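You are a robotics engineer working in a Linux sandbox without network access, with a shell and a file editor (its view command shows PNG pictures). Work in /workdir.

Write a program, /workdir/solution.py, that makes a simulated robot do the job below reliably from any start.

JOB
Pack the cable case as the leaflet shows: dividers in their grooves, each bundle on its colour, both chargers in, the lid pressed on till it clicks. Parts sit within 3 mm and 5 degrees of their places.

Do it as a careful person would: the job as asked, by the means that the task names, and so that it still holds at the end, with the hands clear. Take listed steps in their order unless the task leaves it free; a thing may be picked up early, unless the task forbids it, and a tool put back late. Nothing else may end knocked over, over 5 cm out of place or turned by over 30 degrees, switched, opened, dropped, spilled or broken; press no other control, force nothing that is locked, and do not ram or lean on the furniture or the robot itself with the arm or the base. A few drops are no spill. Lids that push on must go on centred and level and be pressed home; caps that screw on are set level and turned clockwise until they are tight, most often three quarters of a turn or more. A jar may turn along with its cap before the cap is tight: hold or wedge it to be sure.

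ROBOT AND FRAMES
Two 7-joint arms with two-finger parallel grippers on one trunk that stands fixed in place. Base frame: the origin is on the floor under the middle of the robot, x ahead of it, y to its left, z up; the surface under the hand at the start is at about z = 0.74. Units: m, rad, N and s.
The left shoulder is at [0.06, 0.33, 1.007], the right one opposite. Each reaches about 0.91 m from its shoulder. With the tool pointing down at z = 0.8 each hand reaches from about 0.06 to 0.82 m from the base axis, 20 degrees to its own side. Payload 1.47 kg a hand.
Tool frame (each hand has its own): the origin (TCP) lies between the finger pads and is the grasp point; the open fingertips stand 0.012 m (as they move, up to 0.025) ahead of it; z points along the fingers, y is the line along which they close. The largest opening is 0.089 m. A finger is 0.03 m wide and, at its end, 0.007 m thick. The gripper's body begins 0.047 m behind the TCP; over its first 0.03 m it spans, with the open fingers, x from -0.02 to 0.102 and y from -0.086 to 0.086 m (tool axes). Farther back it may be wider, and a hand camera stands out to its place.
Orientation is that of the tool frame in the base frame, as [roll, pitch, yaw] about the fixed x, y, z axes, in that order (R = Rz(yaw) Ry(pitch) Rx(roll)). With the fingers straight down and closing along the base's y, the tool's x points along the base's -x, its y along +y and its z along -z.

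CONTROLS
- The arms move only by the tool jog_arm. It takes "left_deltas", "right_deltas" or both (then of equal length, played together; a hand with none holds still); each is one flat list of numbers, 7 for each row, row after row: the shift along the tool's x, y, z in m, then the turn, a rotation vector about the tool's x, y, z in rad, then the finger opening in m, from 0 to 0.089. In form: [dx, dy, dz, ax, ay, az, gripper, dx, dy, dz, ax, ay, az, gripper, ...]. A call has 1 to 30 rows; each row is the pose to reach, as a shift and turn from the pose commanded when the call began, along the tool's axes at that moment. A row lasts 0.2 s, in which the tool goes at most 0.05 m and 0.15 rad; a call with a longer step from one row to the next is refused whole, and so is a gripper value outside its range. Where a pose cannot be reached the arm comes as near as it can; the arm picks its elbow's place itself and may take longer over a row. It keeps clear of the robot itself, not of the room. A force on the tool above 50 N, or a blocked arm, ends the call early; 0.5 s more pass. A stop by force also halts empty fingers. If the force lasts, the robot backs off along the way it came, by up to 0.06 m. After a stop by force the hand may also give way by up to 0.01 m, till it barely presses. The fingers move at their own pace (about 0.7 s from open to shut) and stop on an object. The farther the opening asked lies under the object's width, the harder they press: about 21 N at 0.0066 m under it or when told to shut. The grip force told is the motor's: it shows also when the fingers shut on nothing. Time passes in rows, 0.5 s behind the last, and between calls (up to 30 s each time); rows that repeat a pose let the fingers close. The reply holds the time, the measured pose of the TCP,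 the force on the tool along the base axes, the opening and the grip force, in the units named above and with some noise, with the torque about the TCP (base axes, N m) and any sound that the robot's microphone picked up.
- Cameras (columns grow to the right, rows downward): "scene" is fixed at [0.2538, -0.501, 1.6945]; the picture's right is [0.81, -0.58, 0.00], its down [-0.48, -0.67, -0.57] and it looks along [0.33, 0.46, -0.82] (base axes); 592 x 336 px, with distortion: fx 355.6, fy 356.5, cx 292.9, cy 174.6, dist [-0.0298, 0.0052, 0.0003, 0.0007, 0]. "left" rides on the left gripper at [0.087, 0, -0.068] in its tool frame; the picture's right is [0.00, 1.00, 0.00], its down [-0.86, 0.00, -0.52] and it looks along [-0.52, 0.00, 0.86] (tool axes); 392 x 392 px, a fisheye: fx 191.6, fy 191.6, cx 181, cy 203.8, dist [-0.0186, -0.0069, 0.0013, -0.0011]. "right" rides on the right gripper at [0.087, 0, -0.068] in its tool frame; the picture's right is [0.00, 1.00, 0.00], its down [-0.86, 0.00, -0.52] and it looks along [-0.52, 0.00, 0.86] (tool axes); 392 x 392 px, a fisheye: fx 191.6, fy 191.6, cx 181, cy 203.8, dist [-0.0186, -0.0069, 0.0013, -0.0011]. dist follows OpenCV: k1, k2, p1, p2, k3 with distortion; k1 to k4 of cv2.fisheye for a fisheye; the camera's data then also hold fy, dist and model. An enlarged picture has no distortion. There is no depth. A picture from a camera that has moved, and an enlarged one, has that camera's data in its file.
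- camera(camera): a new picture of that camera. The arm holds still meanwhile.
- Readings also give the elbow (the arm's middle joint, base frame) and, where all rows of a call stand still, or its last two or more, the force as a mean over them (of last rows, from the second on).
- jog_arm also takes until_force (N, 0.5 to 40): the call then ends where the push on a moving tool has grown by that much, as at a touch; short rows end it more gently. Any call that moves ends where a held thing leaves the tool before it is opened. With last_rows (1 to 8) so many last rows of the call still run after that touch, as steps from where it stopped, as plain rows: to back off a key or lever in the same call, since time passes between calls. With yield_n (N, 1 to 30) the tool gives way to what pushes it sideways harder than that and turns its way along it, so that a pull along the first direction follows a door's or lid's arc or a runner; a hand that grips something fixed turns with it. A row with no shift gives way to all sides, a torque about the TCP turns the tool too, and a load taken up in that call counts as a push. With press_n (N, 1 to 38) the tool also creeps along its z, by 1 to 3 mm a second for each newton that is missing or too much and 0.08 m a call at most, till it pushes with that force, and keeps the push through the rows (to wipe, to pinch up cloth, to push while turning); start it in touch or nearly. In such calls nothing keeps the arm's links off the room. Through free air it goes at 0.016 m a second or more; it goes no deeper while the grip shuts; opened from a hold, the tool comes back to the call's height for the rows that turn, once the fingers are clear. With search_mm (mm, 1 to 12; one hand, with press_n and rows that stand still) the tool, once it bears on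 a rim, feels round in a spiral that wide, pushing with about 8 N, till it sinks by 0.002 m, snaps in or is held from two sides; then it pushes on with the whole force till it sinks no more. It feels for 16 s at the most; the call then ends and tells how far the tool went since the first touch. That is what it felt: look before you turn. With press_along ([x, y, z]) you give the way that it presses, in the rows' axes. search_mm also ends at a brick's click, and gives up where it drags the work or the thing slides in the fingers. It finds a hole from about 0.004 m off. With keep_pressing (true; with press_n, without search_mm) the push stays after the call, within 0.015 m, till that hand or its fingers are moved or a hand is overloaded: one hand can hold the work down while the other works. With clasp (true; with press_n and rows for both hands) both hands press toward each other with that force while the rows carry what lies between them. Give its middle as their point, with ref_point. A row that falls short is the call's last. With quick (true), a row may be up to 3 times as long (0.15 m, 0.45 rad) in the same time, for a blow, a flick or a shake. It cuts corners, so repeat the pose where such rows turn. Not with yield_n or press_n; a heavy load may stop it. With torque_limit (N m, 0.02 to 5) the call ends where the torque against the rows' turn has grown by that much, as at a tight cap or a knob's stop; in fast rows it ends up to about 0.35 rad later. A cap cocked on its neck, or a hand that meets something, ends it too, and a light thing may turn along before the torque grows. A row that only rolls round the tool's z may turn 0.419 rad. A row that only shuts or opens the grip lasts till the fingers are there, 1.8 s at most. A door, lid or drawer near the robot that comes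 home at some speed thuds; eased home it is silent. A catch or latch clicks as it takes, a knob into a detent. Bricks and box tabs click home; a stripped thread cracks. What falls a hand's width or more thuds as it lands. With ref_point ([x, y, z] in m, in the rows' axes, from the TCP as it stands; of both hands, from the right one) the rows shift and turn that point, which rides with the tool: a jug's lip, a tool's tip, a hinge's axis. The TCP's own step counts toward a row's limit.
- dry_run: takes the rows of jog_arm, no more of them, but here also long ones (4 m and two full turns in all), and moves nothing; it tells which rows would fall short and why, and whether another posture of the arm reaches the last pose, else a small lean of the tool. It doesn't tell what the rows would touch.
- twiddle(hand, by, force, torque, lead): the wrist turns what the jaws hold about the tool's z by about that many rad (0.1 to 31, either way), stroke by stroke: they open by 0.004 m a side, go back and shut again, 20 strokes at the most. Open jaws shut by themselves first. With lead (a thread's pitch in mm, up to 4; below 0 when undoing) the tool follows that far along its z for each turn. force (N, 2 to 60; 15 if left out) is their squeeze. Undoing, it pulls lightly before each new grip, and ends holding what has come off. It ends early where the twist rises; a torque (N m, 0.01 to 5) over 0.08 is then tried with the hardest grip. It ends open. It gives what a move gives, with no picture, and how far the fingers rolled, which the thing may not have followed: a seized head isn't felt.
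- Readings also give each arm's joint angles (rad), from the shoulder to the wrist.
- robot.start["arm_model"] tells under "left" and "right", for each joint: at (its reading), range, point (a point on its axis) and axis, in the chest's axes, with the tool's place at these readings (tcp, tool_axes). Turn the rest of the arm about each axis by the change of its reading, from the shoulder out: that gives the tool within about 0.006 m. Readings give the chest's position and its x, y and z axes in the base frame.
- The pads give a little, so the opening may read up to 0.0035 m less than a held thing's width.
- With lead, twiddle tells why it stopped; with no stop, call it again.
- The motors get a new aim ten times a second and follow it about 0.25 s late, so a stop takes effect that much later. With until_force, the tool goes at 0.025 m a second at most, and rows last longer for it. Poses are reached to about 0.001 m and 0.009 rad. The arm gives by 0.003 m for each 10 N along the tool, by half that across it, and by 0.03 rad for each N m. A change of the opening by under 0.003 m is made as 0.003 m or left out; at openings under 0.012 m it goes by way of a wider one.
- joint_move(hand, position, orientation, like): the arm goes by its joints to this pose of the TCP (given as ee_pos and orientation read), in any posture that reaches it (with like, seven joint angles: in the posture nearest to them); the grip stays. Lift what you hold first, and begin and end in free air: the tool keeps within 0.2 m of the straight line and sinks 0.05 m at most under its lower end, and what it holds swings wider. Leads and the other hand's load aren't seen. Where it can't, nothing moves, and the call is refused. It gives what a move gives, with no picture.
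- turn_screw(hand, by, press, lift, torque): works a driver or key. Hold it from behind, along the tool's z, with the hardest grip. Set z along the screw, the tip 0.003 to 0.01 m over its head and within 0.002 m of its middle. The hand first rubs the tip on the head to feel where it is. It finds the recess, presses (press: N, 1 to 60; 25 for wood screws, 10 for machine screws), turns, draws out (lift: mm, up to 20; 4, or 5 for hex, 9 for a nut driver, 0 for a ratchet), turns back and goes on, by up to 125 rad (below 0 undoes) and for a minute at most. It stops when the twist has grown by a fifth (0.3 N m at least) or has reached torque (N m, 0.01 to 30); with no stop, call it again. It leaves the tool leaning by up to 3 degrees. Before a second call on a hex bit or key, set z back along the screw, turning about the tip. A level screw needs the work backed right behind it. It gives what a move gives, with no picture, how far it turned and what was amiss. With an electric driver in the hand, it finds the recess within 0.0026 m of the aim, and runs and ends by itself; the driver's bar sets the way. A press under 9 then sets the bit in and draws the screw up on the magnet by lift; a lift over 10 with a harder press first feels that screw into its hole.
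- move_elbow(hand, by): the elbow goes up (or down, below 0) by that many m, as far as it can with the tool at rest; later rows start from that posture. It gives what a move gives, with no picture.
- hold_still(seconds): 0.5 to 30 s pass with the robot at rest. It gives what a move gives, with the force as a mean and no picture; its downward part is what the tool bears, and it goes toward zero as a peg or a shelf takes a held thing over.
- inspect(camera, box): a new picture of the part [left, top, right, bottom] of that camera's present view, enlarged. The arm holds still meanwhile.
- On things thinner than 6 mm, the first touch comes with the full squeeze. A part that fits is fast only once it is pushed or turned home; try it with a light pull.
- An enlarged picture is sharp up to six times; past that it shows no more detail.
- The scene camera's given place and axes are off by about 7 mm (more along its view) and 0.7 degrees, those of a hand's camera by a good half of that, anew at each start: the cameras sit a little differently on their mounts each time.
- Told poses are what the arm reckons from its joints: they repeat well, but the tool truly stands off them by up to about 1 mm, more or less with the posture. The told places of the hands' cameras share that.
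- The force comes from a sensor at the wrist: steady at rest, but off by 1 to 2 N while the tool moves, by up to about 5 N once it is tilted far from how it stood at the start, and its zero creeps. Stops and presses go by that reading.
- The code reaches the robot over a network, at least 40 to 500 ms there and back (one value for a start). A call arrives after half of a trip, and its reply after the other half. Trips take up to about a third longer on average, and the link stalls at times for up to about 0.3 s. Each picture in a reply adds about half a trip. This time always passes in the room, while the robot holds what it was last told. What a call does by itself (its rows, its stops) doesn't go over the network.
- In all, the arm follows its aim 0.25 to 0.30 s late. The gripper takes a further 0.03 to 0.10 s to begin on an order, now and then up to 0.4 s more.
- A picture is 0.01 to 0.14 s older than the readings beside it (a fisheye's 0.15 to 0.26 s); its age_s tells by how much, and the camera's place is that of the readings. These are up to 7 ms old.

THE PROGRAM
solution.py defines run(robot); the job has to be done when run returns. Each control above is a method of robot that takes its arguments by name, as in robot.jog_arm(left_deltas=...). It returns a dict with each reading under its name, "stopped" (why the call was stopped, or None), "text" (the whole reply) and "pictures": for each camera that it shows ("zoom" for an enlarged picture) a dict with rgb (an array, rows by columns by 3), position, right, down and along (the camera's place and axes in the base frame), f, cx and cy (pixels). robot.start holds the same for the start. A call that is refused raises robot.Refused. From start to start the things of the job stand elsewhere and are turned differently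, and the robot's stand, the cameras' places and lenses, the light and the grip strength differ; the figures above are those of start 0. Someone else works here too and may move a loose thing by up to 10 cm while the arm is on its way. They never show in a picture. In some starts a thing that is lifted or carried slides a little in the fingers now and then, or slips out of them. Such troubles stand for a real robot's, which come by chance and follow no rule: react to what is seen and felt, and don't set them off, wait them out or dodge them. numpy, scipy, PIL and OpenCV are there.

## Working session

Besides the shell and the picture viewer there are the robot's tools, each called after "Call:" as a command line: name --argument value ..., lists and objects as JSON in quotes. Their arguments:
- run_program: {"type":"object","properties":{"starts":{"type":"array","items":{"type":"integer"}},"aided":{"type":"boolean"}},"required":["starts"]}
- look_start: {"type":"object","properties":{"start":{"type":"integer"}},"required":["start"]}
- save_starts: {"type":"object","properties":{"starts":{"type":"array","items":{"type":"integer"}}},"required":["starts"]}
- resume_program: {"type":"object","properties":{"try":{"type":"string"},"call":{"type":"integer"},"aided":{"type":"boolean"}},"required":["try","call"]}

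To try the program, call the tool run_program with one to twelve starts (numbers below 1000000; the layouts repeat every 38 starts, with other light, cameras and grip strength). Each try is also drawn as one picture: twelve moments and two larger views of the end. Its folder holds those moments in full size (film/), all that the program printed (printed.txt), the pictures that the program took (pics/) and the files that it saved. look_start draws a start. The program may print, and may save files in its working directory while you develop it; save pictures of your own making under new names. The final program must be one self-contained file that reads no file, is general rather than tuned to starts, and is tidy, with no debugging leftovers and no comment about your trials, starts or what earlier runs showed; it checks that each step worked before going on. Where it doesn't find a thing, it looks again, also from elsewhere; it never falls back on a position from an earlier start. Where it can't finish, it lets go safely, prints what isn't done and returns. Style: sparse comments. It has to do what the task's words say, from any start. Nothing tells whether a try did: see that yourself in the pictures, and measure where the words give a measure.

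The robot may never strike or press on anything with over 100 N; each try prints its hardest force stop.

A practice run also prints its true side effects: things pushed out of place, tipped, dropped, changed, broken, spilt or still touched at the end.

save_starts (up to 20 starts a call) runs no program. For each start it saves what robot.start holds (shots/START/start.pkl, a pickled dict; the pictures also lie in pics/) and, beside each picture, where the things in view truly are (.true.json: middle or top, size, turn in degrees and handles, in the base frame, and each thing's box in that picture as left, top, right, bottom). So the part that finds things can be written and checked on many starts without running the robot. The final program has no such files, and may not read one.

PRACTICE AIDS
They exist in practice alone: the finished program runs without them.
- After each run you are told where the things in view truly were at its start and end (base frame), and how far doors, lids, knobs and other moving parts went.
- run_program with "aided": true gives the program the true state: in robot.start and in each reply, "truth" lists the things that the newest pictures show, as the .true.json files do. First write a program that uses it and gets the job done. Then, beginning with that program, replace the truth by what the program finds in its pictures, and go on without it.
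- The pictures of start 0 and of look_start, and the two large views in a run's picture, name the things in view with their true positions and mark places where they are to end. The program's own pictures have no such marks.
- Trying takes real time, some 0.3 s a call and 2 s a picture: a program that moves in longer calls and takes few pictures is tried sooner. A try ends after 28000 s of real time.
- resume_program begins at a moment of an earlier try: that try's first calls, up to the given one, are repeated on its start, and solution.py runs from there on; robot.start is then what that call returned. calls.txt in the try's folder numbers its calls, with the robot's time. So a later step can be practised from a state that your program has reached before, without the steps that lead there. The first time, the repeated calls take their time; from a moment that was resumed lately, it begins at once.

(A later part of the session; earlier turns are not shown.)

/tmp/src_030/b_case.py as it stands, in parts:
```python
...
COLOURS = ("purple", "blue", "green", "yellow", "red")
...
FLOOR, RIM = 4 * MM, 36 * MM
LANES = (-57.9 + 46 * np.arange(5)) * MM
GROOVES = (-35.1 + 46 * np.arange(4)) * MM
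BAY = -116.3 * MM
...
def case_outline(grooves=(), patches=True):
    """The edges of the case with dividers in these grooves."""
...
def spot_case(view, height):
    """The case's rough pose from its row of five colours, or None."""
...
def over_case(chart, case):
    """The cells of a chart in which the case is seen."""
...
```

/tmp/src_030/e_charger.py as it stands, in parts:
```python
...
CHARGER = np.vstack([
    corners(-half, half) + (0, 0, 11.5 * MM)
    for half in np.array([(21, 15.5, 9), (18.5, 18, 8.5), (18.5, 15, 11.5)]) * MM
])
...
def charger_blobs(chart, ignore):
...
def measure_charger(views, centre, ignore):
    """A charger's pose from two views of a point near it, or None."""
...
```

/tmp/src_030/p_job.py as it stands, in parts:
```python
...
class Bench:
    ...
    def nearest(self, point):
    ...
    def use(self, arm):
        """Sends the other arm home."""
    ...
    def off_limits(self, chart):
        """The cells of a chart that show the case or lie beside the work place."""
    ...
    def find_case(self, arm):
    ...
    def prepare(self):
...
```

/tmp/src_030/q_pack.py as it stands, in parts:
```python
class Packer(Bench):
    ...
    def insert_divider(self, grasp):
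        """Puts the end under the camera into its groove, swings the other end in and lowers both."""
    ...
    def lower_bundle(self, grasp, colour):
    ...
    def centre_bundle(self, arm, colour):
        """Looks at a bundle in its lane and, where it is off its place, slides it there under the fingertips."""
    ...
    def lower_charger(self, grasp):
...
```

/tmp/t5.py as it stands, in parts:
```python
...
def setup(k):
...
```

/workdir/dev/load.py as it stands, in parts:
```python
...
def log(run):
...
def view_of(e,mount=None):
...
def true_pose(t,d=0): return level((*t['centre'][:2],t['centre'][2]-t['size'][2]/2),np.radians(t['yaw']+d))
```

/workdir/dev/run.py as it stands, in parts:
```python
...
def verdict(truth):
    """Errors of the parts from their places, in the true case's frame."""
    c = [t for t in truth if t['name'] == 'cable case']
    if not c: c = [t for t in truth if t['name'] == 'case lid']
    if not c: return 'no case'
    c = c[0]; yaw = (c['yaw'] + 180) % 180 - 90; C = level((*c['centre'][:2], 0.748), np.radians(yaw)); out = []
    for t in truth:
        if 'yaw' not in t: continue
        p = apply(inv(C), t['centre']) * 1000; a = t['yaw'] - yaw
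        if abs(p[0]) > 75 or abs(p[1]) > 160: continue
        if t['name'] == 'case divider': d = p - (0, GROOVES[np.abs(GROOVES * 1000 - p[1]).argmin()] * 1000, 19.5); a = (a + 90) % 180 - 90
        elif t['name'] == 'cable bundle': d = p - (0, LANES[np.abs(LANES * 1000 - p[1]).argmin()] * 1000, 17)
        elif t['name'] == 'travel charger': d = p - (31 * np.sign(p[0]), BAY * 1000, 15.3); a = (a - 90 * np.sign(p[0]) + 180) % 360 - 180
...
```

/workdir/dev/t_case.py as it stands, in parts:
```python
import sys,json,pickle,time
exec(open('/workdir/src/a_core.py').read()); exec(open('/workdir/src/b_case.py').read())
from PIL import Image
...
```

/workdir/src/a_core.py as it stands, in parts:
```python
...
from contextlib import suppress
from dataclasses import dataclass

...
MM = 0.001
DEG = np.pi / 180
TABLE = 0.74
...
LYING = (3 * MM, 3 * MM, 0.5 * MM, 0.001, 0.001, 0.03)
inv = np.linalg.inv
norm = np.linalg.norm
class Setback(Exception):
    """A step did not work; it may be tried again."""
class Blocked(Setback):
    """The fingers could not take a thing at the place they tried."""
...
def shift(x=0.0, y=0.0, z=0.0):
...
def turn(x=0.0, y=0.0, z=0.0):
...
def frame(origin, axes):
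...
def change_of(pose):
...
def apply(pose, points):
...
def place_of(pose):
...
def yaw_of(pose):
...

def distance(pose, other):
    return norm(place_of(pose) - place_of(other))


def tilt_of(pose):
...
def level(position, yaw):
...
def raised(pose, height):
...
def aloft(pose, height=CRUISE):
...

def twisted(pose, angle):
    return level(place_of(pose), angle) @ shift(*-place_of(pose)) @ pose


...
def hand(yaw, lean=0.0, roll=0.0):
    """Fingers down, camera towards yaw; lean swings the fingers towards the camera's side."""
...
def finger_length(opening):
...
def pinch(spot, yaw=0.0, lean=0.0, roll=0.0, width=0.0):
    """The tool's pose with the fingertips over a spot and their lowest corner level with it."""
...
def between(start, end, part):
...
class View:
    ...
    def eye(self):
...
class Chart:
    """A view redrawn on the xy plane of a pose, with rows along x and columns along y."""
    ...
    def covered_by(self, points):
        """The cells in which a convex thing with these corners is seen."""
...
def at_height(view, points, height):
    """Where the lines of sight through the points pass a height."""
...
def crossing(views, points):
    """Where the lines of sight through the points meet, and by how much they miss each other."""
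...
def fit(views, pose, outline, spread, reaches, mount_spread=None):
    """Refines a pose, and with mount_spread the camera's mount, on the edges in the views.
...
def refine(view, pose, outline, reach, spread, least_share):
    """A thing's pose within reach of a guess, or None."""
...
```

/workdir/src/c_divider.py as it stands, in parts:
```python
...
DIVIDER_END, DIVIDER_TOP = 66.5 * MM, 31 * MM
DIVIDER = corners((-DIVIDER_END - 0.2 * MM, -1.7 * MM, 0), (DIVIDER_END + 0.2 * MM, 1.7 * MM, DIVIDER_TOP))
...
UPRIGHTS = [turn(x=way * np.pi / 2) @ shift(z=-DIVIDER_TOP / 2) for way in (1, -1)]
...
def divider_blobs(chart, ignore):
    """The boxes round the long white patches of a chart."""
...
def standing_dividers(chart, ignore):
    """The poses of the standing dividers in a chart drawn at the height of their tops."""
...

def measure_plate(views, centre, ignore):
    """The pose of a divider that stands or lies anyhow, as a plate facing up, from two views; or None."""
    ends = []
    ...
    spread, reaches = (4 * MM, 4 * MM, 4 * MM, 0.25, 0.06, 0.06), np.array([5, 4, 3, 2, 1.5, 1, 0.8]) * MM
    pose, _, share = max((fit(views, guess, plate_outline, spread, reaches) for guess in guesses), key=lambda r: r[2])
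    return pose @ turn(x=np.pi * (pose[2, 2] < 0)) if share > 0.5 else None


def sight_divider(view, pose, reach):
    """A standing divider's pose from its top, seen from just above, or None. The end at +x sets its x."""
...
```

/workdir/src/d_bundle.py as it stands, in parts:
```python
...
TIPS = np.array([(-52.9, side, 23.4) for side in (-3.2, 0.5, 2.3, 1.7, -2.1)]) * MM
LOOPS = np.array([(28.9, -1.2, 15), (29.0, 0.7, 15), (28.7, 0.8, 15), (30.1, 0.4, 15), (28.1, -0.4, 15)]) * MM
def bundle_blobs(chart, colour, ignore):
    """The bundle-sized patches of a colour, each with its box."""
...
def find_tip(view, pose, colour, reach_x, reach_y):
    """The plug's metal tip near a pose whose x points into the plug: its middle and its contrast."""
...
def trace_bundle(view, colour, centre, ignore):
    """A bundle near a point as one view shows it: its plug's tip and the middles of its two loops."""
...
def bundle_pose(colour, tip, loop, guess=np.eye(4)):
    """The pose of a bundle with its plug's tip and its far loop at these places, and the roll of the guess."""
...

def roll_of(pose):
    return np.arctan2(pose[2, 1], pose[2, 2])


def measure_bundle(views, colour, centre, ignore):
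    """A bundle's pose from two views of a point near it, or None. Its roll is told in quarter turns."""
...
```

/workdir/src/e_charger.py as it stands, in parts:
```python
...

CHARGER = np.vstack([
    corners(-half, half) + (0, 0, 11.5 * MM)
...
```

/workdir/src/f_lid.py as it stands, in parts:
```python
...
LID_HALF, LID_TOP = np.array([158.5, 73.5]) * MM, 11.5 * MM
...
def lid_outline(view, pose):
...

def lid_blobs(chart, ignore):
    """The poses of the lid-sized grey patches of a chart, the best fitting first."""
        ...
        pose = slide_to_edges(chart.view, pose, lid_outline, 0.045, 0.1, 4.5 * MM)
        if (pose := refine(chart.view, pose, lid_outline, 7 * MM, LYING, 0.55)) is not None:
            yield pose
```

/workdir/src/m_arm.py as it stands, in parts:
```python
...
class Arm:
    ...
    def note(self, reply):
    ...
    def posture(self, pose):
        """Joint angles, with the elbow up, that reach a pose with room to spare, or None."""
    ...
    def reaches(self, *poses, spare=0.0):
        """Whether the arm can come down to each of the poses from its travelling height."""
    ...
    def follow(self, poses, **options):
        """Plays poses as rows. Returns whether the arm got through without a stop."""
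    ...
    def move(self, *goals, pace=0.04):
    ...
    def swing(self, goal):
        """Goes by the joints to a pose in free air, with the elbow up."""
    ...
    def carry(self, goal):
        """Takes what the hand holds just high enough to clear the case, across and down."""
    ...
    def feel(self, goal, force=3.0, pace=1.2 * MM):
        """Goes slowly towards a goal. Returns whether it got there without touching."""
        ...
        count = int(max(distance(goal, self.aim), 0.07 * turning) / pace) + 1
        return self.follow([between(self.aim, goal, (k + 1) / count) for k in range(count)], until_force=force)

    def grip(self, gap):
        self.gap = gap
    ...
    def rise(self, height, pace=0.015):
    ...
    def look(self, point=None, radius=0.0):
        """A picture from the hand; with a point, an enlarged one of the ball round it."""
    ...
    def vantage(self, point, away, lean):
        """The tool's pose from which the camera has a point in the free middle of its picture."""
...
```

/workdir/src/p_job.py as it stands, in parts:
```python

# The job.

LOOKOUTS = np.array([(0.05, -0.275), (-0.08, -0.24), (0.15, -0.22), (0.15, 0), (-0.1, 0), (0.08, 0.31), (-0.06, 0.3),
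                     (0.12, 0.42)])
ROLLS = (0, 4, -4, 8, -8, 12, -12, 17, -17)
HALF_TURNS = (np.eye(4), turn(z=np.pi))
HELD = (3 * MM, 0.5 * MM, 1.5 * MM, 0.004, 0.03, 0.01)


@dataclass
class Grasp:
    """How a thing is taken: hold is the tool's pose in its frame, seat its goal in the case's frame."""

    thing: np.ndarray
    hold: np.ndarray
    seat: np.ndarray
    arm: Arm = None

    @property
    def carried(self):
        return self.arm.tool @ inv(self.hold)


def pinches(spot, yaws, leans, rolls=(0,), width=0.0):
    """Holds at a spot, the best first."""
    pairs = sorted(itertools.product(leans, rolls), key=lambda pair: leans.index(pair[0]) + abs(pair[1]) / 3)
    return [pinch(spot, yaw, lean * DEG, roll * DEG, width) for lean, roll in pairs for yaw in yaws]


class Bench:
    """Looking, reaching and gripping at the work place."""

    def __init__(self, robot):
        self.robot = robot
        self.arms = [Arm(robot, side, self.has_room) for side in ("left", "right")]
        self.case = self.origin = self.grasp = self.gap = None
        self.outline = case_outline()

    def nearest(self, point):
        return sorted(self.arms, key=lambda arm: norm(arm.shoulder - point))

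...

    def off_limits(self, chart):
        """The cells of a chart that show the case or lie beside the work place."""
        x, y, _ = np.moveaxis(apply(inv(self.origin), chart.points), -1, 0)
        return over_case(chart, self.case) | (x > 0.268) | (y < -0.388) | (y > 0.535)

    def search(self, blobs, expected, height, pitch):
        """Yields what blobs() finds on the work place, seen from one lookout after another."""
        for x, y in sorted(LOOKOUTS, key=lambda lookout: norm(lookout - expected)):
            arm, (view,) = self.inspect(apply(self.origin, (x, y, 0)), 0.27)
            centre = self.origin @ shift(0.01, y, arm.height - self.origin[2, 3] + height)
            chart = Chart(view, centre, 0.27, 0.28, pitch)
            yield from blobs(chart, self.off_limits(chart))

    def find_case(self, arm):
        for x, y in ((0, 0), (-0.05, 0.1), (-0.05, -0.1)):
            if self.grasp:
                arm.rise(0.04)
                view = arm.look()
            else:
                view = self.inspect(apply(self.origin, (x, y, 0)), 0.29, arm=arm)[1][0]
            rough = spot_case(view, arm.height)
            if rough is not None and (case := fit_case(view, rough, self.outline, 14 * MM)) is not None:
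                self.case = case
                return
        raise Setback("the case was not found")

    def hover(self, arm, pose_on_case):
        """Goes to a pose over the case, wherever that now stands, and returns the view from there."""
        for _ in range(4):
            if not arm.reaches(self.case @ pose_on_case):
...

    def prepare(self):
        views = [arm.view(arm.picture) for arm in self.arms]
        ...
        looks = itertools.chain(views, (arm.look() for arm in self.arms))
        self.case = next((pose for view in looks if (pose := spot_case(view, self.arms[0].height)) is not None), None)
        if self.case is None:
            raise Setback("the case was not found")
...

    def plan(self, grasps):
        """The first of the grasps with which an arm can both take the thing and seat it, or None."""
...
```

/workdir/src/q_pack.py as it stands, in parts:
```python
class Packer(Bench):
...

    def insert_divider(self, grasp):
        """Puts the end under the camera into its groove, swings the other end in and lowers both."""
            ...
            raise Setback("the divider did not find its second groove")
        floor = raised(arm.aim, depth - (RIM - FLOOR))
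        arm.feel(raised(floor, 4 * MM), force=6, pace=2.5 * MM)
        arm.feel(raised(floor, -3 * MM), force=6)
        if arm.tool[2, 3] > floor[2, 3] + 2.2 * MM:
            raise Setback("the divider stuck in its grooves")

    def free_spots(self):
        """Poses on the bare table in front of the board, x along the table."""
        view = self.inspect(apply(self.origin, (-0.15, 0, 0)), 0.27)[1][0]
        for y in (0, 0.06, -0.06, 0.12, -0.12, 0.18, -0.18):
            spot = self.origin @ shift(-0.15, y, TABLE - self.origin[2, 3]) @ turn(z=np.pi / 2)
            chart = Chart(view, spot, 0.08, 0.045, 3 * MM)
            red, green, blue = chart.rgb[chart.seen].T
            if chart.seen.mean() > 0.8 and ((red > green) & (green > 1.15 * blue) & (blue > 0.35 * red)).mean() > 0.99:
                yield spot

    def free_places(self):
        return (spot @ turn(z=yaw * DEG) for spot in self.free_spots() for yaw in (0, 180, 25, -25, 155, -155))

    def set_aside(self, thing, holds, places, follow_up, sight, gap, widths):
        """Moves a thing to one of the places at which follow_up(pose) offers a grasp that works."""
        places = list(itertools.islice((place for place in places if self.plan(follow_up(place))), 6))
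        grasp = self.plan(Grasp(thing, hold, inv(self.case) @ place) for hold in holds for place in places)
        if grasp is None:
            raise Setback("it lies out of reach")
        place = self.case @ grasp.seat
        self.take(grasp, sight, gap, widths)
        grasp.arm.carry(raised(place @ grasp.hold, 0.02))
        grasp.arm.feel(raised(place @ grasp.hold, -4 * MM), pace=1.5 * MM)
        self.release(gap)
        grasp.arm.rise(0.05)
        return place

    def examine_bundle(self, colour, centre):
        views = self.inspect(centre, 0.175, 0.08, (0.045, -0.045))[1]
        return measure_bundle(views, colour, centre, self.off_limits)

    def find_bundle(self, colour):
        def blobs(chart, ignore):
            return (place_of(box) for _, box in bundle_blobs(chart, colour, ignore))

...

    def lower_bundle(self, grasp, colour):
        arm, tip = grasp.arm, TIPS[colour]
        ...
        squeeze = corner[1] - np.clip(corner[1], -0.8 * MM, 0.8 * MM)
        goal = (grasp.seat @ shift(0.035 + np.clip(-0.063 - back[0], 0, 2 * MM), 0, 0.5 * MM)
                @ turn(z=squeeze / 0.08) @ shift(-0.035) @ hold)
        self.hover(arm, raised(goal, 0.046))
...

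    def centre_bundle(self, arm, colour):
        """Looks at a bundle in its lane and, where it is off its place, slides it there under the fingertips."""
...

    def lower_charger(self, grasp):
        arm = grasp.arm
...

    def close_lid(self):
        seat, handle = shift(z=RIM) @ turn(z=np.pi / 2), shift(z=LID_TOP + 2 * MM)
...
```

```bash
cd /workdir && cat > /tmp/t16.py <<'E'
exec(open('/workdir/dev/load.py').read())
def part(short):
    def o(v,p):
        e=lid_outline(v,p); return e[(np.abs(e[:,4])>0.7)==short]
    return o
for d in sorted(glob.glob('/workdir/runs/0[23]*/log.pkl')):
    if d.split('/')[3][:3]<'025': continue
    L=pickle.load(open(d,'rb')); out=[]
    for e in L:
        st=e['stack']
        if 'close_lid' not in st or 'hover' in st or not e['truth']: continue
        t=[t for t in e['truth'] if t['name']=='case lid']
        if not t or (d.split('/')[3]=='029_start27' and e['n']>460): continue
        e['pic']['rgb']=cv2.imdecode(e['pic']['rgb'],1); v=view_of(e); P=true_pose(t[0])
        p,_,sh=fit([v],P,lid_outline,LYING,np.array([3, 2, 1.5, 1, 0.8]) * MM)
        s=[fit([v],q,part(k),(0,)*6,[1.5*MM])[2] for q,k in ((p,False),(p,True),(p@shift(0.012),True),(p@shift(-0.012),True))]
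        out.append(f"{st[-3][:3]} {change_of(inv(P)@p)[0]*1000:.1f}|"+'/'.join('%.0f'%(100*a) for a in s))
    if out: print(d.split('/')[3],*out)
E
python3 /tmp/t16.py
```

```text
025_start5 ins -0.0|60/74/2/2 sig 0.2|96/100/10/22 sig 0.2|95/100/3/10 clo -0.0|76/0/0/0
027_start14 ins 0.8|55/91/0/0 sig 0.1|100/97/0/0 sig 0.3|100/100/0/0 clo 0.0|78/0/0/0
029_start27 ins 0.5|50/82/0/2
029_start6 ins 0.4|45/72/7/0 sig 0.1|68/40/0/0 ins 0.4|51/72/2/5 sig 0.0|72/33/0/0 ins 0.4|54/64/2/3 sig -0.7|77/66/14/0 clo 0.0|33/0/0/0 ins -0.2|60/69/3/7 sig -0.8|68/59/0/0 sig -1.2|66/52/22/0 clo 0.0|35/0/0/0
030_start1 ins 0.8|56/100/0/0 sig -0.0|100/100/0/0 clo 0.0|76/0/0/0
030_start15 ins 0.3|56/100/0/0 sig -0.2|100/100/0/0 sig -0.4|100/100/0/0 sig 0.0|100/100/0/0 clo -0.0|96/0/0/0
030_start2 ins 1.4|49/76/0/0 sig 1.6|96/100/3/7 sig 1.5|92/100/0/10 sig 1.2|96/100/0/0 clo 0.9|91/100/0/0 ins 1.3|76/71/5/5 sig 1.9|92/100/0/0 sig 1.7|95/100/0/7 clo -0.0|97/0/0/0
030_start27 ins 0.2|67/100/0/0 sig 0.2|100/100/0/0 sig 0.3|100/100/0/0 clo 0.1|93/100/0/0
030_start6 ins -0.0|42/72/0/7 sig -0.5|77/46/0/3 sig -0.2|74/45/3/0 clo 0.2|73/31/0/24
030_start8 ins 0.0|63/97/0/0 sig 0.5|99/96/0/0 sig -0.1|99/93/0/0 clo 0.4|96/66/0/3
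```

```bash
cd /workdir && python3 - <<'E'
def sub(f,a,b):
    s=open(f).read(); assert s.count(a)==1,(f,a,s.count(a)); open(f,'w').write(s.replace(a,b))
A,F,P='src/a_core.py','src/f_lid.py','src/p_job.py'
sub(F,"7 * MM, LYING, 0.55)) is not None:","7 * MM, LYING, 0.35)) is not None:")
sub(F,'''def lid_blobs''','''def lid_ends(view, pose):
    edges = lid_outline(view, pose)
    return edges[np.abs(edges[:, 4]) > 0.7]


def lid_blobs''')
sub(A,'''def twisted(''','''def backed(tool, length):
    """The tool's pose drawn back upwards, within the plane of its pads."""
    way = np.array([0, 0, 1]) - tool[2, 1] * tool[:3, 1]
    return shift(*length * way / norm(way)) @ tool


def twisted(''')
s=open(P).read()
calibrate=s[s.index("    def prepare(self)"):s.index("    def plan(self")]
inspect=s[s.index("    def nearest(self"):s.index("    def off_limits")]
hover=s[s.index("    def find_case"):s.index("    def prepare(self)")]
open(P,'w').write('''

# The work place.

LOOKOUTS = np.array([(0.05, -0.275), (-0.08, -0.24), (0.15, -0.22), (0.15, 0), (-0.1, 0), (0.08, 0.31), (-0.06, 0.3),
                     (0.12, 0.42)])
ROLLS = (0, 4, -4, 8, -8, 12, -12, 17, -17)
HALF_TURNS = (np.eye(4), turn(z=np.pi))


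@dataclass
class Jaws:
    """The opening to come with, the readings of a good grip, and by how much the fingers may land early."""

    gap: float
    least: float
    most: float
    slack: float = 0.0

    def hold(self, opening):
        return self.least < opening < self.most


@dataclass
class Grasp:
    """How a thing is taken: hold is the tool's pose in its frame, seat its goal in the case's frame."""

    thing: np.ndarray
    hold: np.ndarray
    seat: np.ndarray
    jaws: Jaws
    arm: Arm = None

    @property
    def tool(self):
        return self.thing @ self.hold

    @property
    def carried(self):
        return self.arm.tool @ inv(self.hold)


def pinches(spot, yaws, leans, rolls=(0,), width=0.0):
    """Holds at a spot, the best first."""
    pairs = sorted(itertools.product(leans, rolls), key=lambda pair: leans.index(pair[0]) + abs(pair[1]) / 3)
    return [pinch(spot, yaw, lean * DEG, roll * DEG, width) for lean, roll in pairs for yaw in yaws]


def first(options):
    return next((option for option in options if option is not None), None)


class Bench:
    """Looking, reaching and gripping at the work place."""

    def __init__(self, robot):
        self.robot = robot
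        self.arms = [Arm(robot, side, self.has_room) for side in ("left", "right")]
        self.case = self.origin = self.grasp = self.lost = None
        self.outline = case_outline()
        self.retrying = False
        self.seated, self.blocked = [], []

'''+inspect+'''    def off_limits(self, chart):
        """The cells beside the work place and those of the case or, after a setback, of what is seated in it."""
        x, y, _ = np.moveaxis(apply(inv(self.origin), chart.points), -1, 0)
        cells = [x > 0.268, y < -0.388, y > 0.535]
        if self.retrying:
            return np.any(cells + [chart.covered_by(apply(self.case, part)) for part in self.seated], axis=0)
        return np.any(cells + [over_case(chart, self.case)], axis=0)

    def survey(self, expected, height, pitch):
        """Yields a chart from one lookout after another; after a setback the first shows the case."""
        lookouts = sorted(LOOKOUTS, key=lambda lookout: norm(lookout - expected))
        for x, y in [(0, 0)] * self.retrying + lookouts:
            arm, (view,) = self.inspect(apply(self.origin, (x, y, 0)), 0.27)
            yield Chart(view, self.origin @ shift(0.01, y, arm.height - self.origin[2, 3] + height), 0.27, 0.28, pitch)

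    def stereo(self, point, radius):
        return self.inspect(point, 0.175, radius, (0.045, -0.045))[1]

    def free_places(self):
        """Yields poses on the bare table in front of the board."""
        view = self.inspect(apply(self.origin, (-0.15, 0, 0)), 0.27)[1][0]
        for y in (0, 0.06, -0.06, 0.12, -0.12, 0.18, -0.18):
            spot = self.origin @ shift(-0.15, y, TABLE - self.origin[2, 3]) @ turn(z=np.pi / 2)
            chart = Chart(view, spot, 0.08, 0.045, 3 * MM)
            red, green, blue = chart.rgb[chart.seen].T
            if chart.seen.mean() > 0.8 and ((red > green) & (green > 1.15 * blue) & (blue > 0.35 * red)).mean() > 0.99:
                yield from (spot @ turn(z=yaw * DEG) for yaw in (0, 180, 25, -25, 155, -155))

'''+hover+calibrate+'''    def suits(self, arm, grasp):
        """Whether an arm can both take a thing and seat it, with a grip that has not just failed."""
        tips = grasp.tool @ shift(z=finger_length(0))
        if any(distance(tips, tried) < 0.011 and abs(tips[:3, 1] @ tried[:3, 1]) > 0.9 for tried in self.blocked):
            return False
        return arm.reaches(grasp.tool, spare=6 * MM) and arm.reaches(self.case @ grasp.seat @ grasp.hold, spare=0.03)

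    def plan(self, grasps):
        """The first of the grasps that suits an arm, or None."""
        return first(replace(grasp, arm=arm) for grasp in grasps
                     for arm in self.nearest(place_of(grasp.thing)) if self.suits(arm, grasp))

    def take(self, grasp, sight):
        """Takes a thing. sight(arm, pose) gives its pose as seen from just above it, or None."""
        arm, jaws = grasp.arm, grasp.jaws
        self.use(arm)
        self.blocked.append(grasp.tool @ shift(z=finger_length(0)))
        arm.gap = jaws.gap
        for _ in range(3):
            arm.travel(backed(grasp.tool, 0.04))
            before, seen = grasp.thing, sight(arm, grasp.thing)
            if seen is None or not arm.reaches(seen @ grasp.hold):
                raise Blocked("it is no longer where it was")
            grasp.thing = seen
            if distance(before, seen) < 5 * MM:
                break
        else:
            raise Blocked("it could not be sighted")
        arm.move(backed(grasp.tool, 0.04))
        if not arm.feel(grasp.tool, force=4, pace=2.5 * MM):
            early = distance(arm.tool, grasp.tool)
            arm.move(backed(arm.tool, MM))
            if early > jaws.slack:
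                arm.move(backed(grasp.tool, 0.04))
                raise Blocked("the fingers met something")
            grasp.thing = arm.aim @ inv(grasp.hold)
        arm.grip(0.0)
        if not jaws.hold(width := arm.opening):
            arm.grip(jaws.gap)
            raise Blocked(f"the grip read {width:.4f} m")
        self.grasp = grasp
        arm.move(backed(grasp.tool, 0.012), backed(grasp.tool, 0.045), pace=0.012)
        if not jaws.hold(arm.opening):
            raise Blocked("it slipped while it was lifted")
        self.blocked.clear()

    def release(self, gap):
        self.grasp.arm.grip(gap)
        self.grasp = None

    def put_down(self, place):
        arm, goal = self.grasp.arm, place @ self.grasp.hold
        arm.carry(raised(goal, 0.025))
        arm.feel(raised(goal, -4 * MM), pace=1.5 * MM)
        self.release(self.grasp.jaws.gap)
        arm.move(backed(arm.aim, 0.05), pace=0.015)

    def set_aside(self, thing, holds, jaws, sight, places):
        """Moves a thing to one of the places, and returns that."""
        places = list(itertools.islice(places, 6))
        grasp = self.plan(Grasp(thing, hold, inv(self.case) @ place, jaws) for hold in holds for place in places)
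        if grasp is None:
            raise Setback("it lies out of reach")
        place = self.case @ grasp.seat
        self.take(grasp, sight)
        self.put_down(place)
        return place

    def meeting(self, grasps):
        """A thing's pose in mid-air at which two arms can hold it, each from its own side, or None."""
        def awkwardness(pose):
            return max((pose @ grasp.hold)[:3, 2] @ (-0.3, np.sign(grasp.arm.shoulder[1]), 0.8) for grasp in grasps)

        angles = np.arange(0, 360, 15) * DEG
        poses = [level((0.41, 0, TABLE + 0.15), yaw) @ turn(x=roll) for yaw in angles for roll in angles]
        return first(pose for pose in sorted(poses, key=awkwardness)[:16] if all(
            grasp.arm.posture(pose @ grasp.hold @ shift(z=-back)) is not None for grasp in grasps for back in (0, 0.1)
        ))

    def turn_over(self, pairs, sight):
        """Takes a thing by one grasp of a pair and passes it to the other hand. Returns that hand's grasp, or None."""
        for pair, arms in itertools.product(pairs, itertools.permutations(self.arms)):
            giving, taking = (replace(grasp, arm=arm) for grasp, arm in zip(pair, arms))
            if all(map(self.suits, arms, pair)) and (meeting := self.meeting((giving, taking))) is not None:
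                break
        else:
            return None
        giver, taker = arms
        self.take(giving, sight)
        giver.carry(raised(self.case @ giving.seat @ giving.hold, 0.15))
        giver.swing(meeting @ giving.hold)
        taker.gap = taking.jaws.gap
        taker.swing(meeting @ taking.hold @ shift(z=-0.1))
        taker.move(meeting @ taking.hold @ shift(z=-0.04))
        if taker.feel(meeting @ taking.hold, force=4, pace=2.5 * MM):
            taker.grip(0.0)
        passed = taker.gap == 0 and taking.jaws.hold(taker.opening)
        self.grasp, idle = (taking, giving) if passed else (giving, taking)
        idle.arm.grip(idle.jaws.gap)
        idle.arm.move(idle.arm.aim @ shift(z=-0.1), pace=0.015)
        idle.arm.swing(idle.arm.home)
        self.grasp.arm.swing(raised(taking.tool if passed else self.case @ giving.seat @ giving.hold, 0.15))
        if not passed:
            raise Setback("the other hand missed it")
        return taking

    def poke(self, spot, force):
        """Presses the shut fingertips on a spot of the case. Returns the arm and how far above the spot they rest."""
        def effort(option):
            return norm(change_of(inv(option[0].aim) @ option[1]) * (10, 10, 10, 1, 1, 1))

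        options = itertools.product(self.arms, pinches(self.case @ spot, np.arange(4) * np.pi / 2, (0, 10, 20, 30)))
        if (option := first(option for option in sorted(options, key=effort) if option[0].reaches(option[1]))) is None:
            raise Setback("the case is out of reach")
        arm, goal = option
        self.use(arm)
        arm.gap = 0.0
        arm.travel(raised(goal, 0.028))
        if arm.feel(raised(goal, 0.005), force, pace=2.5 * MM):
            arm.feel(raised(goal, -0.004 - force * 0.6 * MM), force)
        return arm, arm.tool[2, 3] - goal[2, 3] + 0.6 * MM

    def is_seated(self, top):
        """Presses on a part, to feel whether its top is where it should be."""
        arm, height = self.poke(top, 7)
        arm.rise(0.035)
        note('poke', round(height * 1000, 1))
        return abs(height) < 2 * MM

    def probe(self, arm, stroke, offsets, force=3.0):
        """Tries stroke(offset), a pose above an opening and one in it, until the way is free."""
        for offset in offsets:
            above, inside = stroke(offset)
            arm.move(above, pace=6 * MM)
            if arm.feel(inside, force):
                return offset
        arm.move(above, pace=6 * MM)
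        raise Setback("it did not go in")

    def recover(self):
        """Puts what is held back where it came from and raises the hands."""
        if (grasp := self.grasp) and grasp.arm.opening < 1.2 * MM:
            self.lost = grasp.carried
        elif grasp:
            with suppress(Setback):
                self.put_down(grasp.thing)
            grasp.arm.grip(grasp.jaws.gap)
        self.grasp = None
        for arm in self.arms:
            with suppress(Setback):
                arm.move(aloft(arm.aim), pace=0.01)

    def persist(self, action, *arguments, tries=7):
        self.retrying, self.blocked = False, []
        for remaining in reversed(range(tries)):
            try:
                return action(*arguments)
            except (Setback, self.robot.Refused) as trouble:
                print(f"{action.__name__}: {trouble}")
                self.recover()
                self.retrying = True
                if not isinstance(trouble, Blocked):
                    self.blocked.clear()
                if not remaining:
                    raise Setback(str(trouble)) from trouble
''')
sub(A,"from dataclasses import dataclass","from dataclasses import dataclass, replace")
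sub(P,'''        self.case = next((pose for view in looks if (pose := spot_case(view, self.arms[0].height)) is not None), None)
''','''        self.case = first(spot_case(view, self.arms[0].height) for view in looks)
''')
sub('src/m_arm.py','''        return self.follow([between(self.aim, goal, (k + 1) / count) for k in range(count)], until_force=force)
''','''        free = self.follow([between(self.aim, goal, (k + 1) / count) for k in range(count)], until_force=force)
        if "left the tool" in (self.reply["stopped"] or ""):
            raise Setback("it slipped out of the fingers")
        return free
''')
Q='src/q_pack.py'; q=open(Q).read()
insert=q[q.index("    def insert_divider"):q.index("        floor = raised(arm.aim, depth")]
lower=q[q.index("    def lower_bundle"):q.index("    def centre_bundle")]
lowerc=q[q.index("    def lower_charger"):q.index("    def close_lid")]
lower=lower.replace("shift(0.035 + np.clip","shift(0.015 + np.clip").replace("turn(z=squeeze / 0.08) @ shift(-0.035)","turn(z=squeeze / 0.063) @ shift(-0.015)")
open(Q,'w').write('''

# The job.

HELD = (3 * MM, 0.5 * MM, 1.5 * MM, 0.004, 0.03, 0.01)
FACES, EDGES = Jaws(0.016, 0.0015, 0.0045), Jaws(0.042, 0.026, 0.034, slack=0.006)
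PLUG, WAIST, COIL = Jaws(0.021, 0.0095, 0.013), Jaws(0.038, 0.015, 0.033), Jaws(0.048, 0.015, 0.036)
SIDES, SIDES_ASKEW = Jaws(0.046, 0.034, 0.038), Jaws(0.052, 0.034, 0.043)
HANDLE, HANDLE_ASKEW = Jaws(0.034, 0.014, 0.018), Jaws(0.046, 0.014, 0.023, slack=0.025)


class Packer(Bench):
    """The steps of the leaflet."""

    def __init__(self, robot):
        super().__init__(robot)
        self.standing = []

    def set_divider(self, groove):
        seat = shift(0, GROOVES[groove], FLOOR)
        if self.retrying:
            self.find_case(self.nearest(place_of(self.case))[0])
        if not (self.retrying and self.is_seated(raised(seat, DIVIDER_TOP))):
            self.insert_divider(self.take_divider(seat))
            if not self.is_seated(raised(seat, DIVIDER_TOP)):
                raise Setback("the divider is not down in its grooves")
        self.outline = case_outline(range(groove, 4))
        self.seated.append(apply(seat, DIVIDER + 2.5 * MM * np.sign(DIVIDER)))

    def examine_divider(self, centre):
        return measure_divider(self.stereo(centre, 0.1), centre, self.off_limits)

    def loose_dividers(self):
        """Yields the dividers that lie on the case, then those that stand, then those that lie elsewhere."""
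        charts = self.survey((0.05, -0.275), 34 * MM, MM)
        for chart in itertools.islice(charts, int(self.retrying)):
            for box, _, _ in divider_blobs(chart, self.off_limits(chart)):
                if (np.abs(apply(inv(self.case), place_of(box))[:2]) < (0.08, 0.165)).all():
                    yield self.examine_divider(place_of(box))
        while self.standing:
            yield self.standing.pop(0)
        for chart in charts:
            self.standing = list(standing_dividers(chart, self.off_limits(chart)))
            while self.standing:
                yield self.standing.pop(0)
            for box, _, _ in divider_blobs(chart, self.off_limits(chart)):
                yield self.examine_divider(place_of(box))

    def take_divider(self, seat):
        def sight(arm, pose):
            return sight_divider(arm.look(apply(pose, (0.03, 0, DIVIDER_TOP)), 0.06), pose, 10 * MM)

        for divider in self.loose_dividers():
            if divider is None:
                continue
            if tilt_of(divider) > 40 * DEG:
                return self.pick_up_divider(divider, seat)
            if grasp := self.plan(Grasp(divider @ end, hold, seat @ way, FACES)
                                  for hold in pinches(shift(-0.004, 0, 0.013), (0,), (15, 22, 8, 30, 0))
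                                  for end in HALF_TURNS for way in HALF_TURNS):
                self.take(grasp, sight)
                return grasp
        raise Setback("no divider was found")

    def pick_up_divider(self, divider, seat):
        """One hand takes a fallen divider by its edges, and the other takes it from there by its faces."""
        def sight(arm, pose):
            upright = upright_of(pose)
            view = arm.look(apply(pose, (0, 0, DIVIDER_TOP / 2)), 0.085)
            seen = refine(view, pose @ inv(upright), plate_outline, 7 * MM, LYING, 0.45)
            return None if seen is None else seen @ upright

        def by_edges(x, yaw, lean=0, roll=0):
            return pinch(shift(x, 0, -3 * MM), yaw, lean * DEG, roll * DEG, DIVIDER_TOP)

        def pairs(plate):
            by_faces = pinch(shift(0.004, 0, 0.013), 0, 15 * DEG)
            for place, end, upright, way in itertools.product(places[:4], HALF_TURNS, UPRIGHTS, HALF_TURNS):
                lying = inv(self.case) @ place @ upright
                yield (Grasp(plate @ end @ upright, inv(upright) @ by_edges(-0.05, np.pi), lying, EDGES),
                       Grasp(place, by_faces, seat @ way, FACES))

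        places = list(self.free_places())
        for _ in range(2):
            upright = upright_of(divider)
            plate = divider @ inv(upright)
            if tilt_of(plate) < 5 * DEG and (grasp := self.turn_over(pairs(plate), sight)):
                return grasp
            holds = [inv(upright) @ by_edges(x, yaw, lean, roll) for lean, roll in itertools.product((0, 8), (0, 5, -5))
                     for x in (0, 0.025, -0.025, 0.05, -0.05) for yaw in (0, np.pi)]
            place = self.set_aside(divider, holds, EDGES, sight, (raised(place @ upright, 2 * MM) for place in places))
            if (divider := self.examine_divider(apply(place, (0, 0, DIVIDER_TOP / 2)))) is None:
                break
        raise Setback("the fallen divider could not be stood up")

'''+insert+'''        floor = raised(arm.aim, depth - (RIM - FLOOR))
        arm.feel(raised(floor, 4 * MM), force=6, pace=2.5 * MM)
        arm.feel(raised(floor, -3 * MM), force=6)
        self.release(0.014)
        arm.rise(0.046)

    def lay_bundle(self, colour):
        if not (self.retrying and self.lies_in_lane(colour)):
            self.lower_bundle(self.take_bundle(colour), colour)
        self.centre_bundle(colour)

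    def lies_in_lane(self, colour):
        self.find_case(self.nearest(place_of(self.case))[0])
        tip = self.case @ shift(0, LANES[colour], FLOOR) @ shift(*TIPS[colour])
        views = self.stereo(place_of(tip), 0.05)
        tips = [find_tip(view, tip, colour, 11 * MM, 11 * MM)[0] for view in views]
        return all(seen is not None for seen in tips) and abs(crossing(views, tips)[0][2] - tip[2, 3]) < 4 * MM

    def examine_bundle(self, colour, centre):
        return measure_bundle(self.stereo(centre, 0.08), colour, centre, self.off_limits)

    def take_bundle(self, colour):
        seat, tip = shift(0, LANES[colour], FLOOR), TIPS[colour]

        def by_plug(bundle):
            """Only the fingers' lower corners take the plug, so that they fit into the lane."""
            for lean in np.array([30, 25, 35, 20, 40]) * DEG:
                corner = tip[0] - 0.7 * MM + 0.02 * (lean - 30 * DEG)
                hold = pinch(shift(corner + 0.015 * np.cos(lean), 0.85 * tip[1], tip[2] - 5.9 * MM), 0, lean)
                yield Grasp(bundle, hold, seat, PLUG)

        def sight(arm, pose):
            points = apply(pose, [tip, LOOPS[colour], (0, 0, 0.014)])
            view = arm.look(points[2], 0.072)
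            if (trace := trace_bundle(view, colour, points[2], self.off_limits)) is None:
                return None
            seen = bundle_pose(colour, at_height(view, trace[0], points[0, 2]), at_height(view, trace[2], points[1, 2]), pose)
            return seen if distance(seen, pose) < 6 * MM else None

        bundle = first(self.examine_bundle(colour, place_of(box))
                       for chart in self.survey((0.08, 0.31), 16 * MM, 1.3 * MM)
                       for _, box in bundle_blobs(chart, colour, self.off_limits(chart)))
        for _ in range(4):
            if bundle is None:
                raise Setback(f"the {COLOURS[colour]} bundle was not found")
            upright = tilt_of(bundle) < 45 * DEG
            if upright and (grasp := self.plan(by_plug(bundle))):
                self.take(grasp, sight)
                return grasp
            places = list(itertools.islice((place for place in self.free_places() if self.plan(by_plug(place))), 6))
            topside = shift(z=0.014) @ turn(x=0 if upright else -roll_of(bundle)) @ shift(z=-0.014)
            pairs = ((Grasp(bundle, topside @ pinch(shift(giving, 0, 0.006), np.pi * (giving < 0), 0, 0, 0.03),
                            inv(self.case) @ spot @ inv(topside), COIL),
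                      Grasp(place, pinch(shift(taking, 0, 0.006), np.pi * (taking < 0), 0, 0, 0.03),
                            inv(self.case) @ place, COIL))
                     for giving, taking in ((0.036, -0.022), (-0.024, 0.034)) for spot in places[:2] for place in places)
            if not upright and (grasp := self.turn_over(pairs, sight)):
                self.put_down(place := grasp.thing)
            else:
                holds = [topside @ hold for x in (0.0055, 0.034, -0.024)
                         for hold in pinches(shift(x, 0, 0.007), (0, np.pi), (0, 10, 20, 30), ROLLS)]
                place = self.set_aside(bundle, holds, WAIST, sight, (place @ inv(topside) for place in places))
            bundle = self.examine_bundle(colour, apply(place, (0, 0, 0.014)))
        raise Setback("the bundle does not come to lie well")

'''+lower+'''    def centre_bundle(self, colour):
        """Looks at a bundle in its lane and, where it is off its place, slides it there under the fingertips."""
        seat = shift(0, LANES[colour], FLOOR)
        for _ in range(4):
            arm = self.nearest(apply(self.case, place_of(seat)))[0]
            self.use(arm)
            arm.gap = 0.0
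            above = arm.vantage(apply(self.case @ seat, TIPS[colour] / 2), 0.15, 11 * DEG)
            view = self.hover(arm, inv(self.case) @ above)
            tip, _ = find_tip(view, self.case @ seat @ shift(*TIPS[colour]), colour, 11 * MM, 11 * MM)
            if tip is None:
                raise Setback("the bundle is not in its lane")
            error = (apply(inv(self.case @ seat), tip) - TIPS[colour]) * (1, 0.3, 0)
            note('lane', colour, error * 1000)
            if norm(error) < 1.9 * MM:
                return
            arm, _ = self.poke(seat @ shift(0.005, 0, 0.026), 4)
            arm.move(shift(*self.case[:3, :3] @ -error) @ arm.aim, pace=MM)
            arm.rise(0.035)
        raise Setback("the bundle does not stay on its place")

    def seat_charger(self, pocket):
        seat = shift(0, BAY, FLOOR) @ HALF_TURNS[pocket] @ shift(-0.0393)
        if self.retrying:
            self.find_case(self.nearest(place_of(self.case))[0])
        if not (self.retrying and self.is_seated(raised(seat, CHARGER_TOP))):
            self.lower_charger(self.take_charger(seat))
            if not self.is_seated(raised(seat, CHARGER_TOP)):
                raise Setback("the charger is not down in its pocket")
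        self.seated = [apply(seat, CHARGER + 3 * MM * np.sign(CHARGER))]

    def take_charger(self, seat):
        def holds(leans, rolls=(0,), x=0.001):
            return pinches(shift(x, 0, 0.012), (0, np.pi), leans, rolls, 0.036)

        def plan(charger, leans=(0, 10, 20)):
            return self.plan(Grasp(charger, hold, seat, SIDES) for hold in holds(leans))

        def examine(centre):
            return measure_charger(self.stereo(centre, 0.06), centre, self.off_limits)

        def sight(arm, pose):
            view = arm.look(apply(pose, (0, 0, 0.012)), 0.05)
            return refine(view, pose, charger_outline, 7 * MM, (3 * MM, 3 * MM, MM, 0.03, 0.03, 0.05), 0.6)

        charger = first(examine(place_of(box)) for chart in self.survey((0.05, -0.275), 16 * MM, 1.5 * MM)
                        for box in charger_blobs(chart, self.off_limits(chart)))
        for _ in range(3):
            if charger is None:
                raise Setback("no charger was found")
            if grasp := plan(charger):
                self.take(grasp, sight)
                return grasp
            askew = [hold for x in (0.001, 0.016, -0.014) for hold in holds((0, 10, 20, 30), ROLLS, x)]
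            places = (place for place in self.free_places() if plan(place, (0,)))
            charger = examine(apply(self.set_aside(charger, askew, SIDES_ASKEW, sight, places), (0, 0, 0.016)))
        raise Setback("the charger does not come to lie well")

'''+lowerc+'''    def take_lid(self):
        seat, handle = shift(z=RIM) @ turn(z=np.pi / 2), shift(z=LID_TOP + 2 * MM)

        def plan(lid, leans=(10, 0, 20, 30)):
            ways = [way for way in HALF_TURNS if lid[:3, 0] @ (self.case @ seat @ way)[:3, 0] > -0.1]
            return self.plan(Grasp(lid @ end, hold, seat @ way @ end, HANDLE)
                             for hold in pinches(handle, (0,), leans) for end in HALF_TURNS for way in ways)

        def sight(arm, pose):
            view = arm.look()
            seen = refine(view, raised(pose, arm.height - pose[2, 3]), lid_outline, 10 * MM, LYING, 0.5)
            return seen if seen is not None and fit([view], seen, lid_ends, (0,) * 6, [1.5 * MM])[2] > 0.25 else None

        def set_aside(lid, sight):
            way = np.sign(lid[:3, 0] @ self.case[:3, 1])
            places = [self.origin @ shift(0.166, y) @ turn(z=way * np.pi / 2) for y in (0, 0.11, -0.11, 0.16, -0.16)]
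            holds = pinches(handle, (0, np.pi), (10, 0, 20, 30, 40), ROLLS)
            return self.set_aside(lid, holds, HANDLE_ASKEW, sight, (place for place in places if plan(place, (10, 20))))

        lost, self.lost = self.lost, None
        if lost is not None and apply(inv(self.case), place_of(lost))[0] < 0.148:
            set_aside(level((*lost[:2, 3], self.case[2, 3] + 0.014), yaw_of(lost)), lambda arm, pose: pose)
        for _ in range(2):
            lid = first(lid for chart in self.survey((0.15, 0), LID_TOP, 2 * MM)
                        for lid in lid_blobs(chart, self.off_limits(chart) | over_case(chart, self.case)))
            if lid is None:
                raise Setback("the lid was not found")
            if grasp := plan(lid):
                self.take(grasp, sight)
                return grasp
            set_aside(lid, sight)
        raise Setback("the lid does not come to lie well")

    def fit_lid(self):
        """Hooks the lid over one corner of the case, lays it down and presses. Returns whether it clicked."""
        grasp = self.take_lid()
        arm = grasp.arm
        arm.move(raised(grasp.tool, 0.012))
        seen = refine(arm.look(), grasp.carried, lid_outline, 2 * MM, (3 * MM, MM, MM, 0.05, 0.01, 0.01), 0.45)
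        if seen is None:
            raise Setback("the lid was not seen in the fingers")
        grasp.hold = inv(seen) @ arm.tool

        def pose(sunk, tilt, gap):
            corner = grasp.seat @ shift(*LID_HALF + gap, -sunk)
            return corner @ turn(-3 * DEG * tilt, 1.2 * DEG * tilt) @ shift(*-LID_HALF) @ grasp.hold

        self.hover(arm, pose(-0.025, 0, 0))
        depth = 4.5 * MM
        self.probe(arm, lambda gap: [self.case @ pose(sunk, 1, gap) for sunk in (-4 * MM, depth)], (2.5 * MM, 4 * MM))
        self.probe(arm, lambda gap: [self.case @ pose(depth, tilt, gap) for tilt in (1, 0)],
                   np.array([-1.2, -2, -3]) * MM, force=4)
        top = arm.aim
        for travel in (0.012, 0.02, 0.028):
            arm.feel(raised(top, -travel), force=35, pace=2 * MM)
            if clicked := arm.heard_click():
                break
        arm.follow([arm.tool])
        self.release(HANDLE.gap)
        arm.rise(0.06)
        return clicked

    def press_lid(self):
        for y in (0.06, -0.06, 0.12, -0.12):
            arm, _ = self.poke(shift(0, y, RIM + 4 * MM), 36)
            clicked = arm.heard_click()
            arm.rise(0.07)
            if clicked:
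                return
        raise Setback("the lid did not click")

    def close_lid(self):
        if not self.persist(self.fit_lid):
            self.persist(self.press_lid, tries=2)

    def review(self):
        """Where something has fallen, it may have shifted the bundles."""
        self.seated = []
        if self.lost is not None:
            for colour in range(5):
                self.persist(self.centre_bundle, colour)
        self.lost = None

    def pack(self):
        self.prepare()
        for groove in reversed(range(4)):
            self.persist(self.set_divider, groove)
        self.outline, self.seated, self.lost = case_outline(range(4), patches=False), [], None
        for colour in reversed(range(5)):
            self.persist(self.lay_bundle, colour)
        self.review()
        for pocket in range(2):
            self.persist(self.seat_charger, pocket)
        self.review()
        self.close_lid()
        for arm in self.arms:
            arm.travel(arm.home)
''')
sub('src/m_arm.py','''    def grip(self, gap):''','''    def heard_click(self):
        return any(sound in self.reply["text"] for sound in ("snap", "click"))

    def grip(self, gap):''')
sub('src/e_charger.py',"CHARGER = np.vstack([","CHARGER_TOP = 23 * MM\nCHARGER = np.vstack([")
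C='src/c_divider.py'
sub(C,'''def measure_plate(views, centre, ignore):
    """The pose of a divider that stands or lies anyhow, as a plate facing up, from two views; or None."""''','''def upright_of(divider):
    """The one of the UPRIGHTS that leads to this divider's pose from a plate that faces up."""
    return UPRIGHTS[int(divider[2, 1] < 0)]


def measure_divider(views, centre, ignore):
    """The pose of a divider that stands or lies anyhow, from two views of a point near it, or None."""''')
sub(C,'''    pose, _, share = max((fit(views, guess, plate_outline, spread, reaches) for guess in guesses), key=lambda r: r[2])
    return pose @ turn(x=np.pi * (pose[2, 2] < 0)) if share > 0.5 else None
''','''    plate, _, share = max((fit(views, guess, plate_outline, spread, reaches) for guess in guesses), key=lambda r: r[2])
    if abs(np.sin(roll_of(plate))) < 0.15:
        plate = plate @ turn(x=-roll_of(plate))
    return min((plate @ upright for upright in UPRIGHTS), key=tilt_of) if share > 0.5 else None
''')
sub('src/d_bundle.py','''def roll_of(pose):
    return np.arctan2(pose[2, 1], pose[2, 2])


''','')
sub(A,'''def distance(''','''def roll_of(pose):
    return np.arctan2(pose[2, 1], pose[2, 2])


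def distance(''')
E
python3 - <<'E'
exec(open('/workdir/dev/load.py').read())
for u in UPRIGHTS: print(u[2,:], np.allclose(upright_of(u),u), apply(u,(0,0,0.031)))
E
cat > /tmp/t17.py <<'E'
exec(open('/tmp/t5.py').read().split("if __name__")[0])
for k in (11,35):
    job,T=setup(k); seat=shift(0,GROOVES[3],FLOOR)
    by_faces = pinch(shift(0.004, 0, 0.013), 0, 15 * DEG)
    def show(gs):
        t0=time.time(); m=job.meeting(gs)
        print(k,gs[0].arm.side,None if m is None else [(np.degrees(yaw_of(m)).round(),np.degrees(roll_of(m)).round())]+[g.arm.posture(m@g.hold) for g in gs],'%.1f'%(time.time()-t0))
    for arms in itertools.permutations(job.arms):
        for u in UPRIGHTS:
            show([Grasp(None,inv(u)@pinch(shift(-0.05,0,-0.003),np.pi,0,0,0.031),None,None,arms[0]),Grasp(None,by_faces,None,None,arms[1])])
        for roll in (90,-90,180):
            top=shift(z=0.014) @ turn(x=-roll*DEG) @ shift(z=-0.014)
            show([Grasp(None,top@pinch(shift(0.036,0,0.006),0,0,0,0.03),None,None,arms[0]),Grasp(None,pinch(shift(-0.022,0,0.006),np.pi,0,0,0.03),None,None,arms[1])])
    break
E
python3 /tmp/t17.py
```

```text
[ 0.  1.  0. -0.] True [ 0.   -0.02  0.  ]
[ 0. -1.  0. -0.] True [0.   0.02 0.  ]
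11 left [(np.float64(0.0), np.float64(30.0)), array([ 0.49, -0.16,  0.  ,  2.63,  1.59,  0.87,  2.37]), array([ 0.74, -0.2 ,  0.  ,  2.58,  0.74,  0.28,  0.14])] 0.0
11 left [(np.float64(165.0), np.float64(-30.0)), array([ 0.33,  0.26,  0.  ,  2.13,  1.24,  1.15, -0.72]), array([ 0.52, -0.05,  0.  ,  2.32,  0.77,  0.85, -2.94])] 0.0
11 left [(np.float64(0.0), np.float64(45.0)), array([ 0.51,  0.05,  0.  ,  2.32,  1.18,  0.73, -0.41]), array([ 0.54, -0.14,  0.  ,  2.53,  1.22,  0.7 ,  2.72])] 0.0
11 left [(np.float64(165.0), np.float64(-45.0)), array([ 0.5 , -0.06,  0.  ,  2.42,  1.07,  0.9 ,  2.63]), array([ 0.59, -0.11,  0.  ,  2.51,  1.39,  0.49, -0.35])] 0.0
11 left [(np.float64(180.0), np.float64(-90.0)), array([0.27, 0.3 , 0.  , 2.57, 1.83, 1.5 , 1.84]), array([ 0.14,  0.91,  0.  ,  2.1 , -1.43, -1.55,  1.7 ])] 0.0
11 right [(np.float64(-165.0), np.float64(30.0)), array([ 0.33,  0.26,  0.  ,  2.12,  1.24,  1.15, -0.72]), array([ 0.52, -0.05,  0.  ,  2.32,  0.77,  0.85, -2.94])] 0.0
11 right [(np.float64(-30.0), np.float64(-45.0)), array([ 0.99, -0.14,  0.  ,  2.52,  1.93,  0.05,  2.73]), array([ 0.41,  0.  ,  0.  ,  2.35,  1.1 ,  0.92, -0.77])] 0.1
11 right [(np.float64(180.0), np.float64(45.0)), array([ 0.62, -0.14,  0.  ,  2.53,  1.26,  0.65,  2.74]), array([ 0.48, -0.02,  0.  ,  2.39,  1.18,  0.75, -0.43])] 0.0
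11 right [(np.float64(0.0), np.float64(-45.0)), array([ 0.51,  0.05,  0.  ,  2.32,  1.18,  0.73, -0.41]), array([ 0.54, -0.14,  0.  ,  2.53,  1.22,  0.7 ,  2.72])] 0.0
11 right [(np.float64(15.0), np.float64(-90.0)), array([ 0.21,  0.56,  0.  ,  2.11,  1.53,  1.59, -1.1 ]), array([0.28, 0.19, 0.  , 2.74, 2.11, 1.46, 1.75])] 0.0
```

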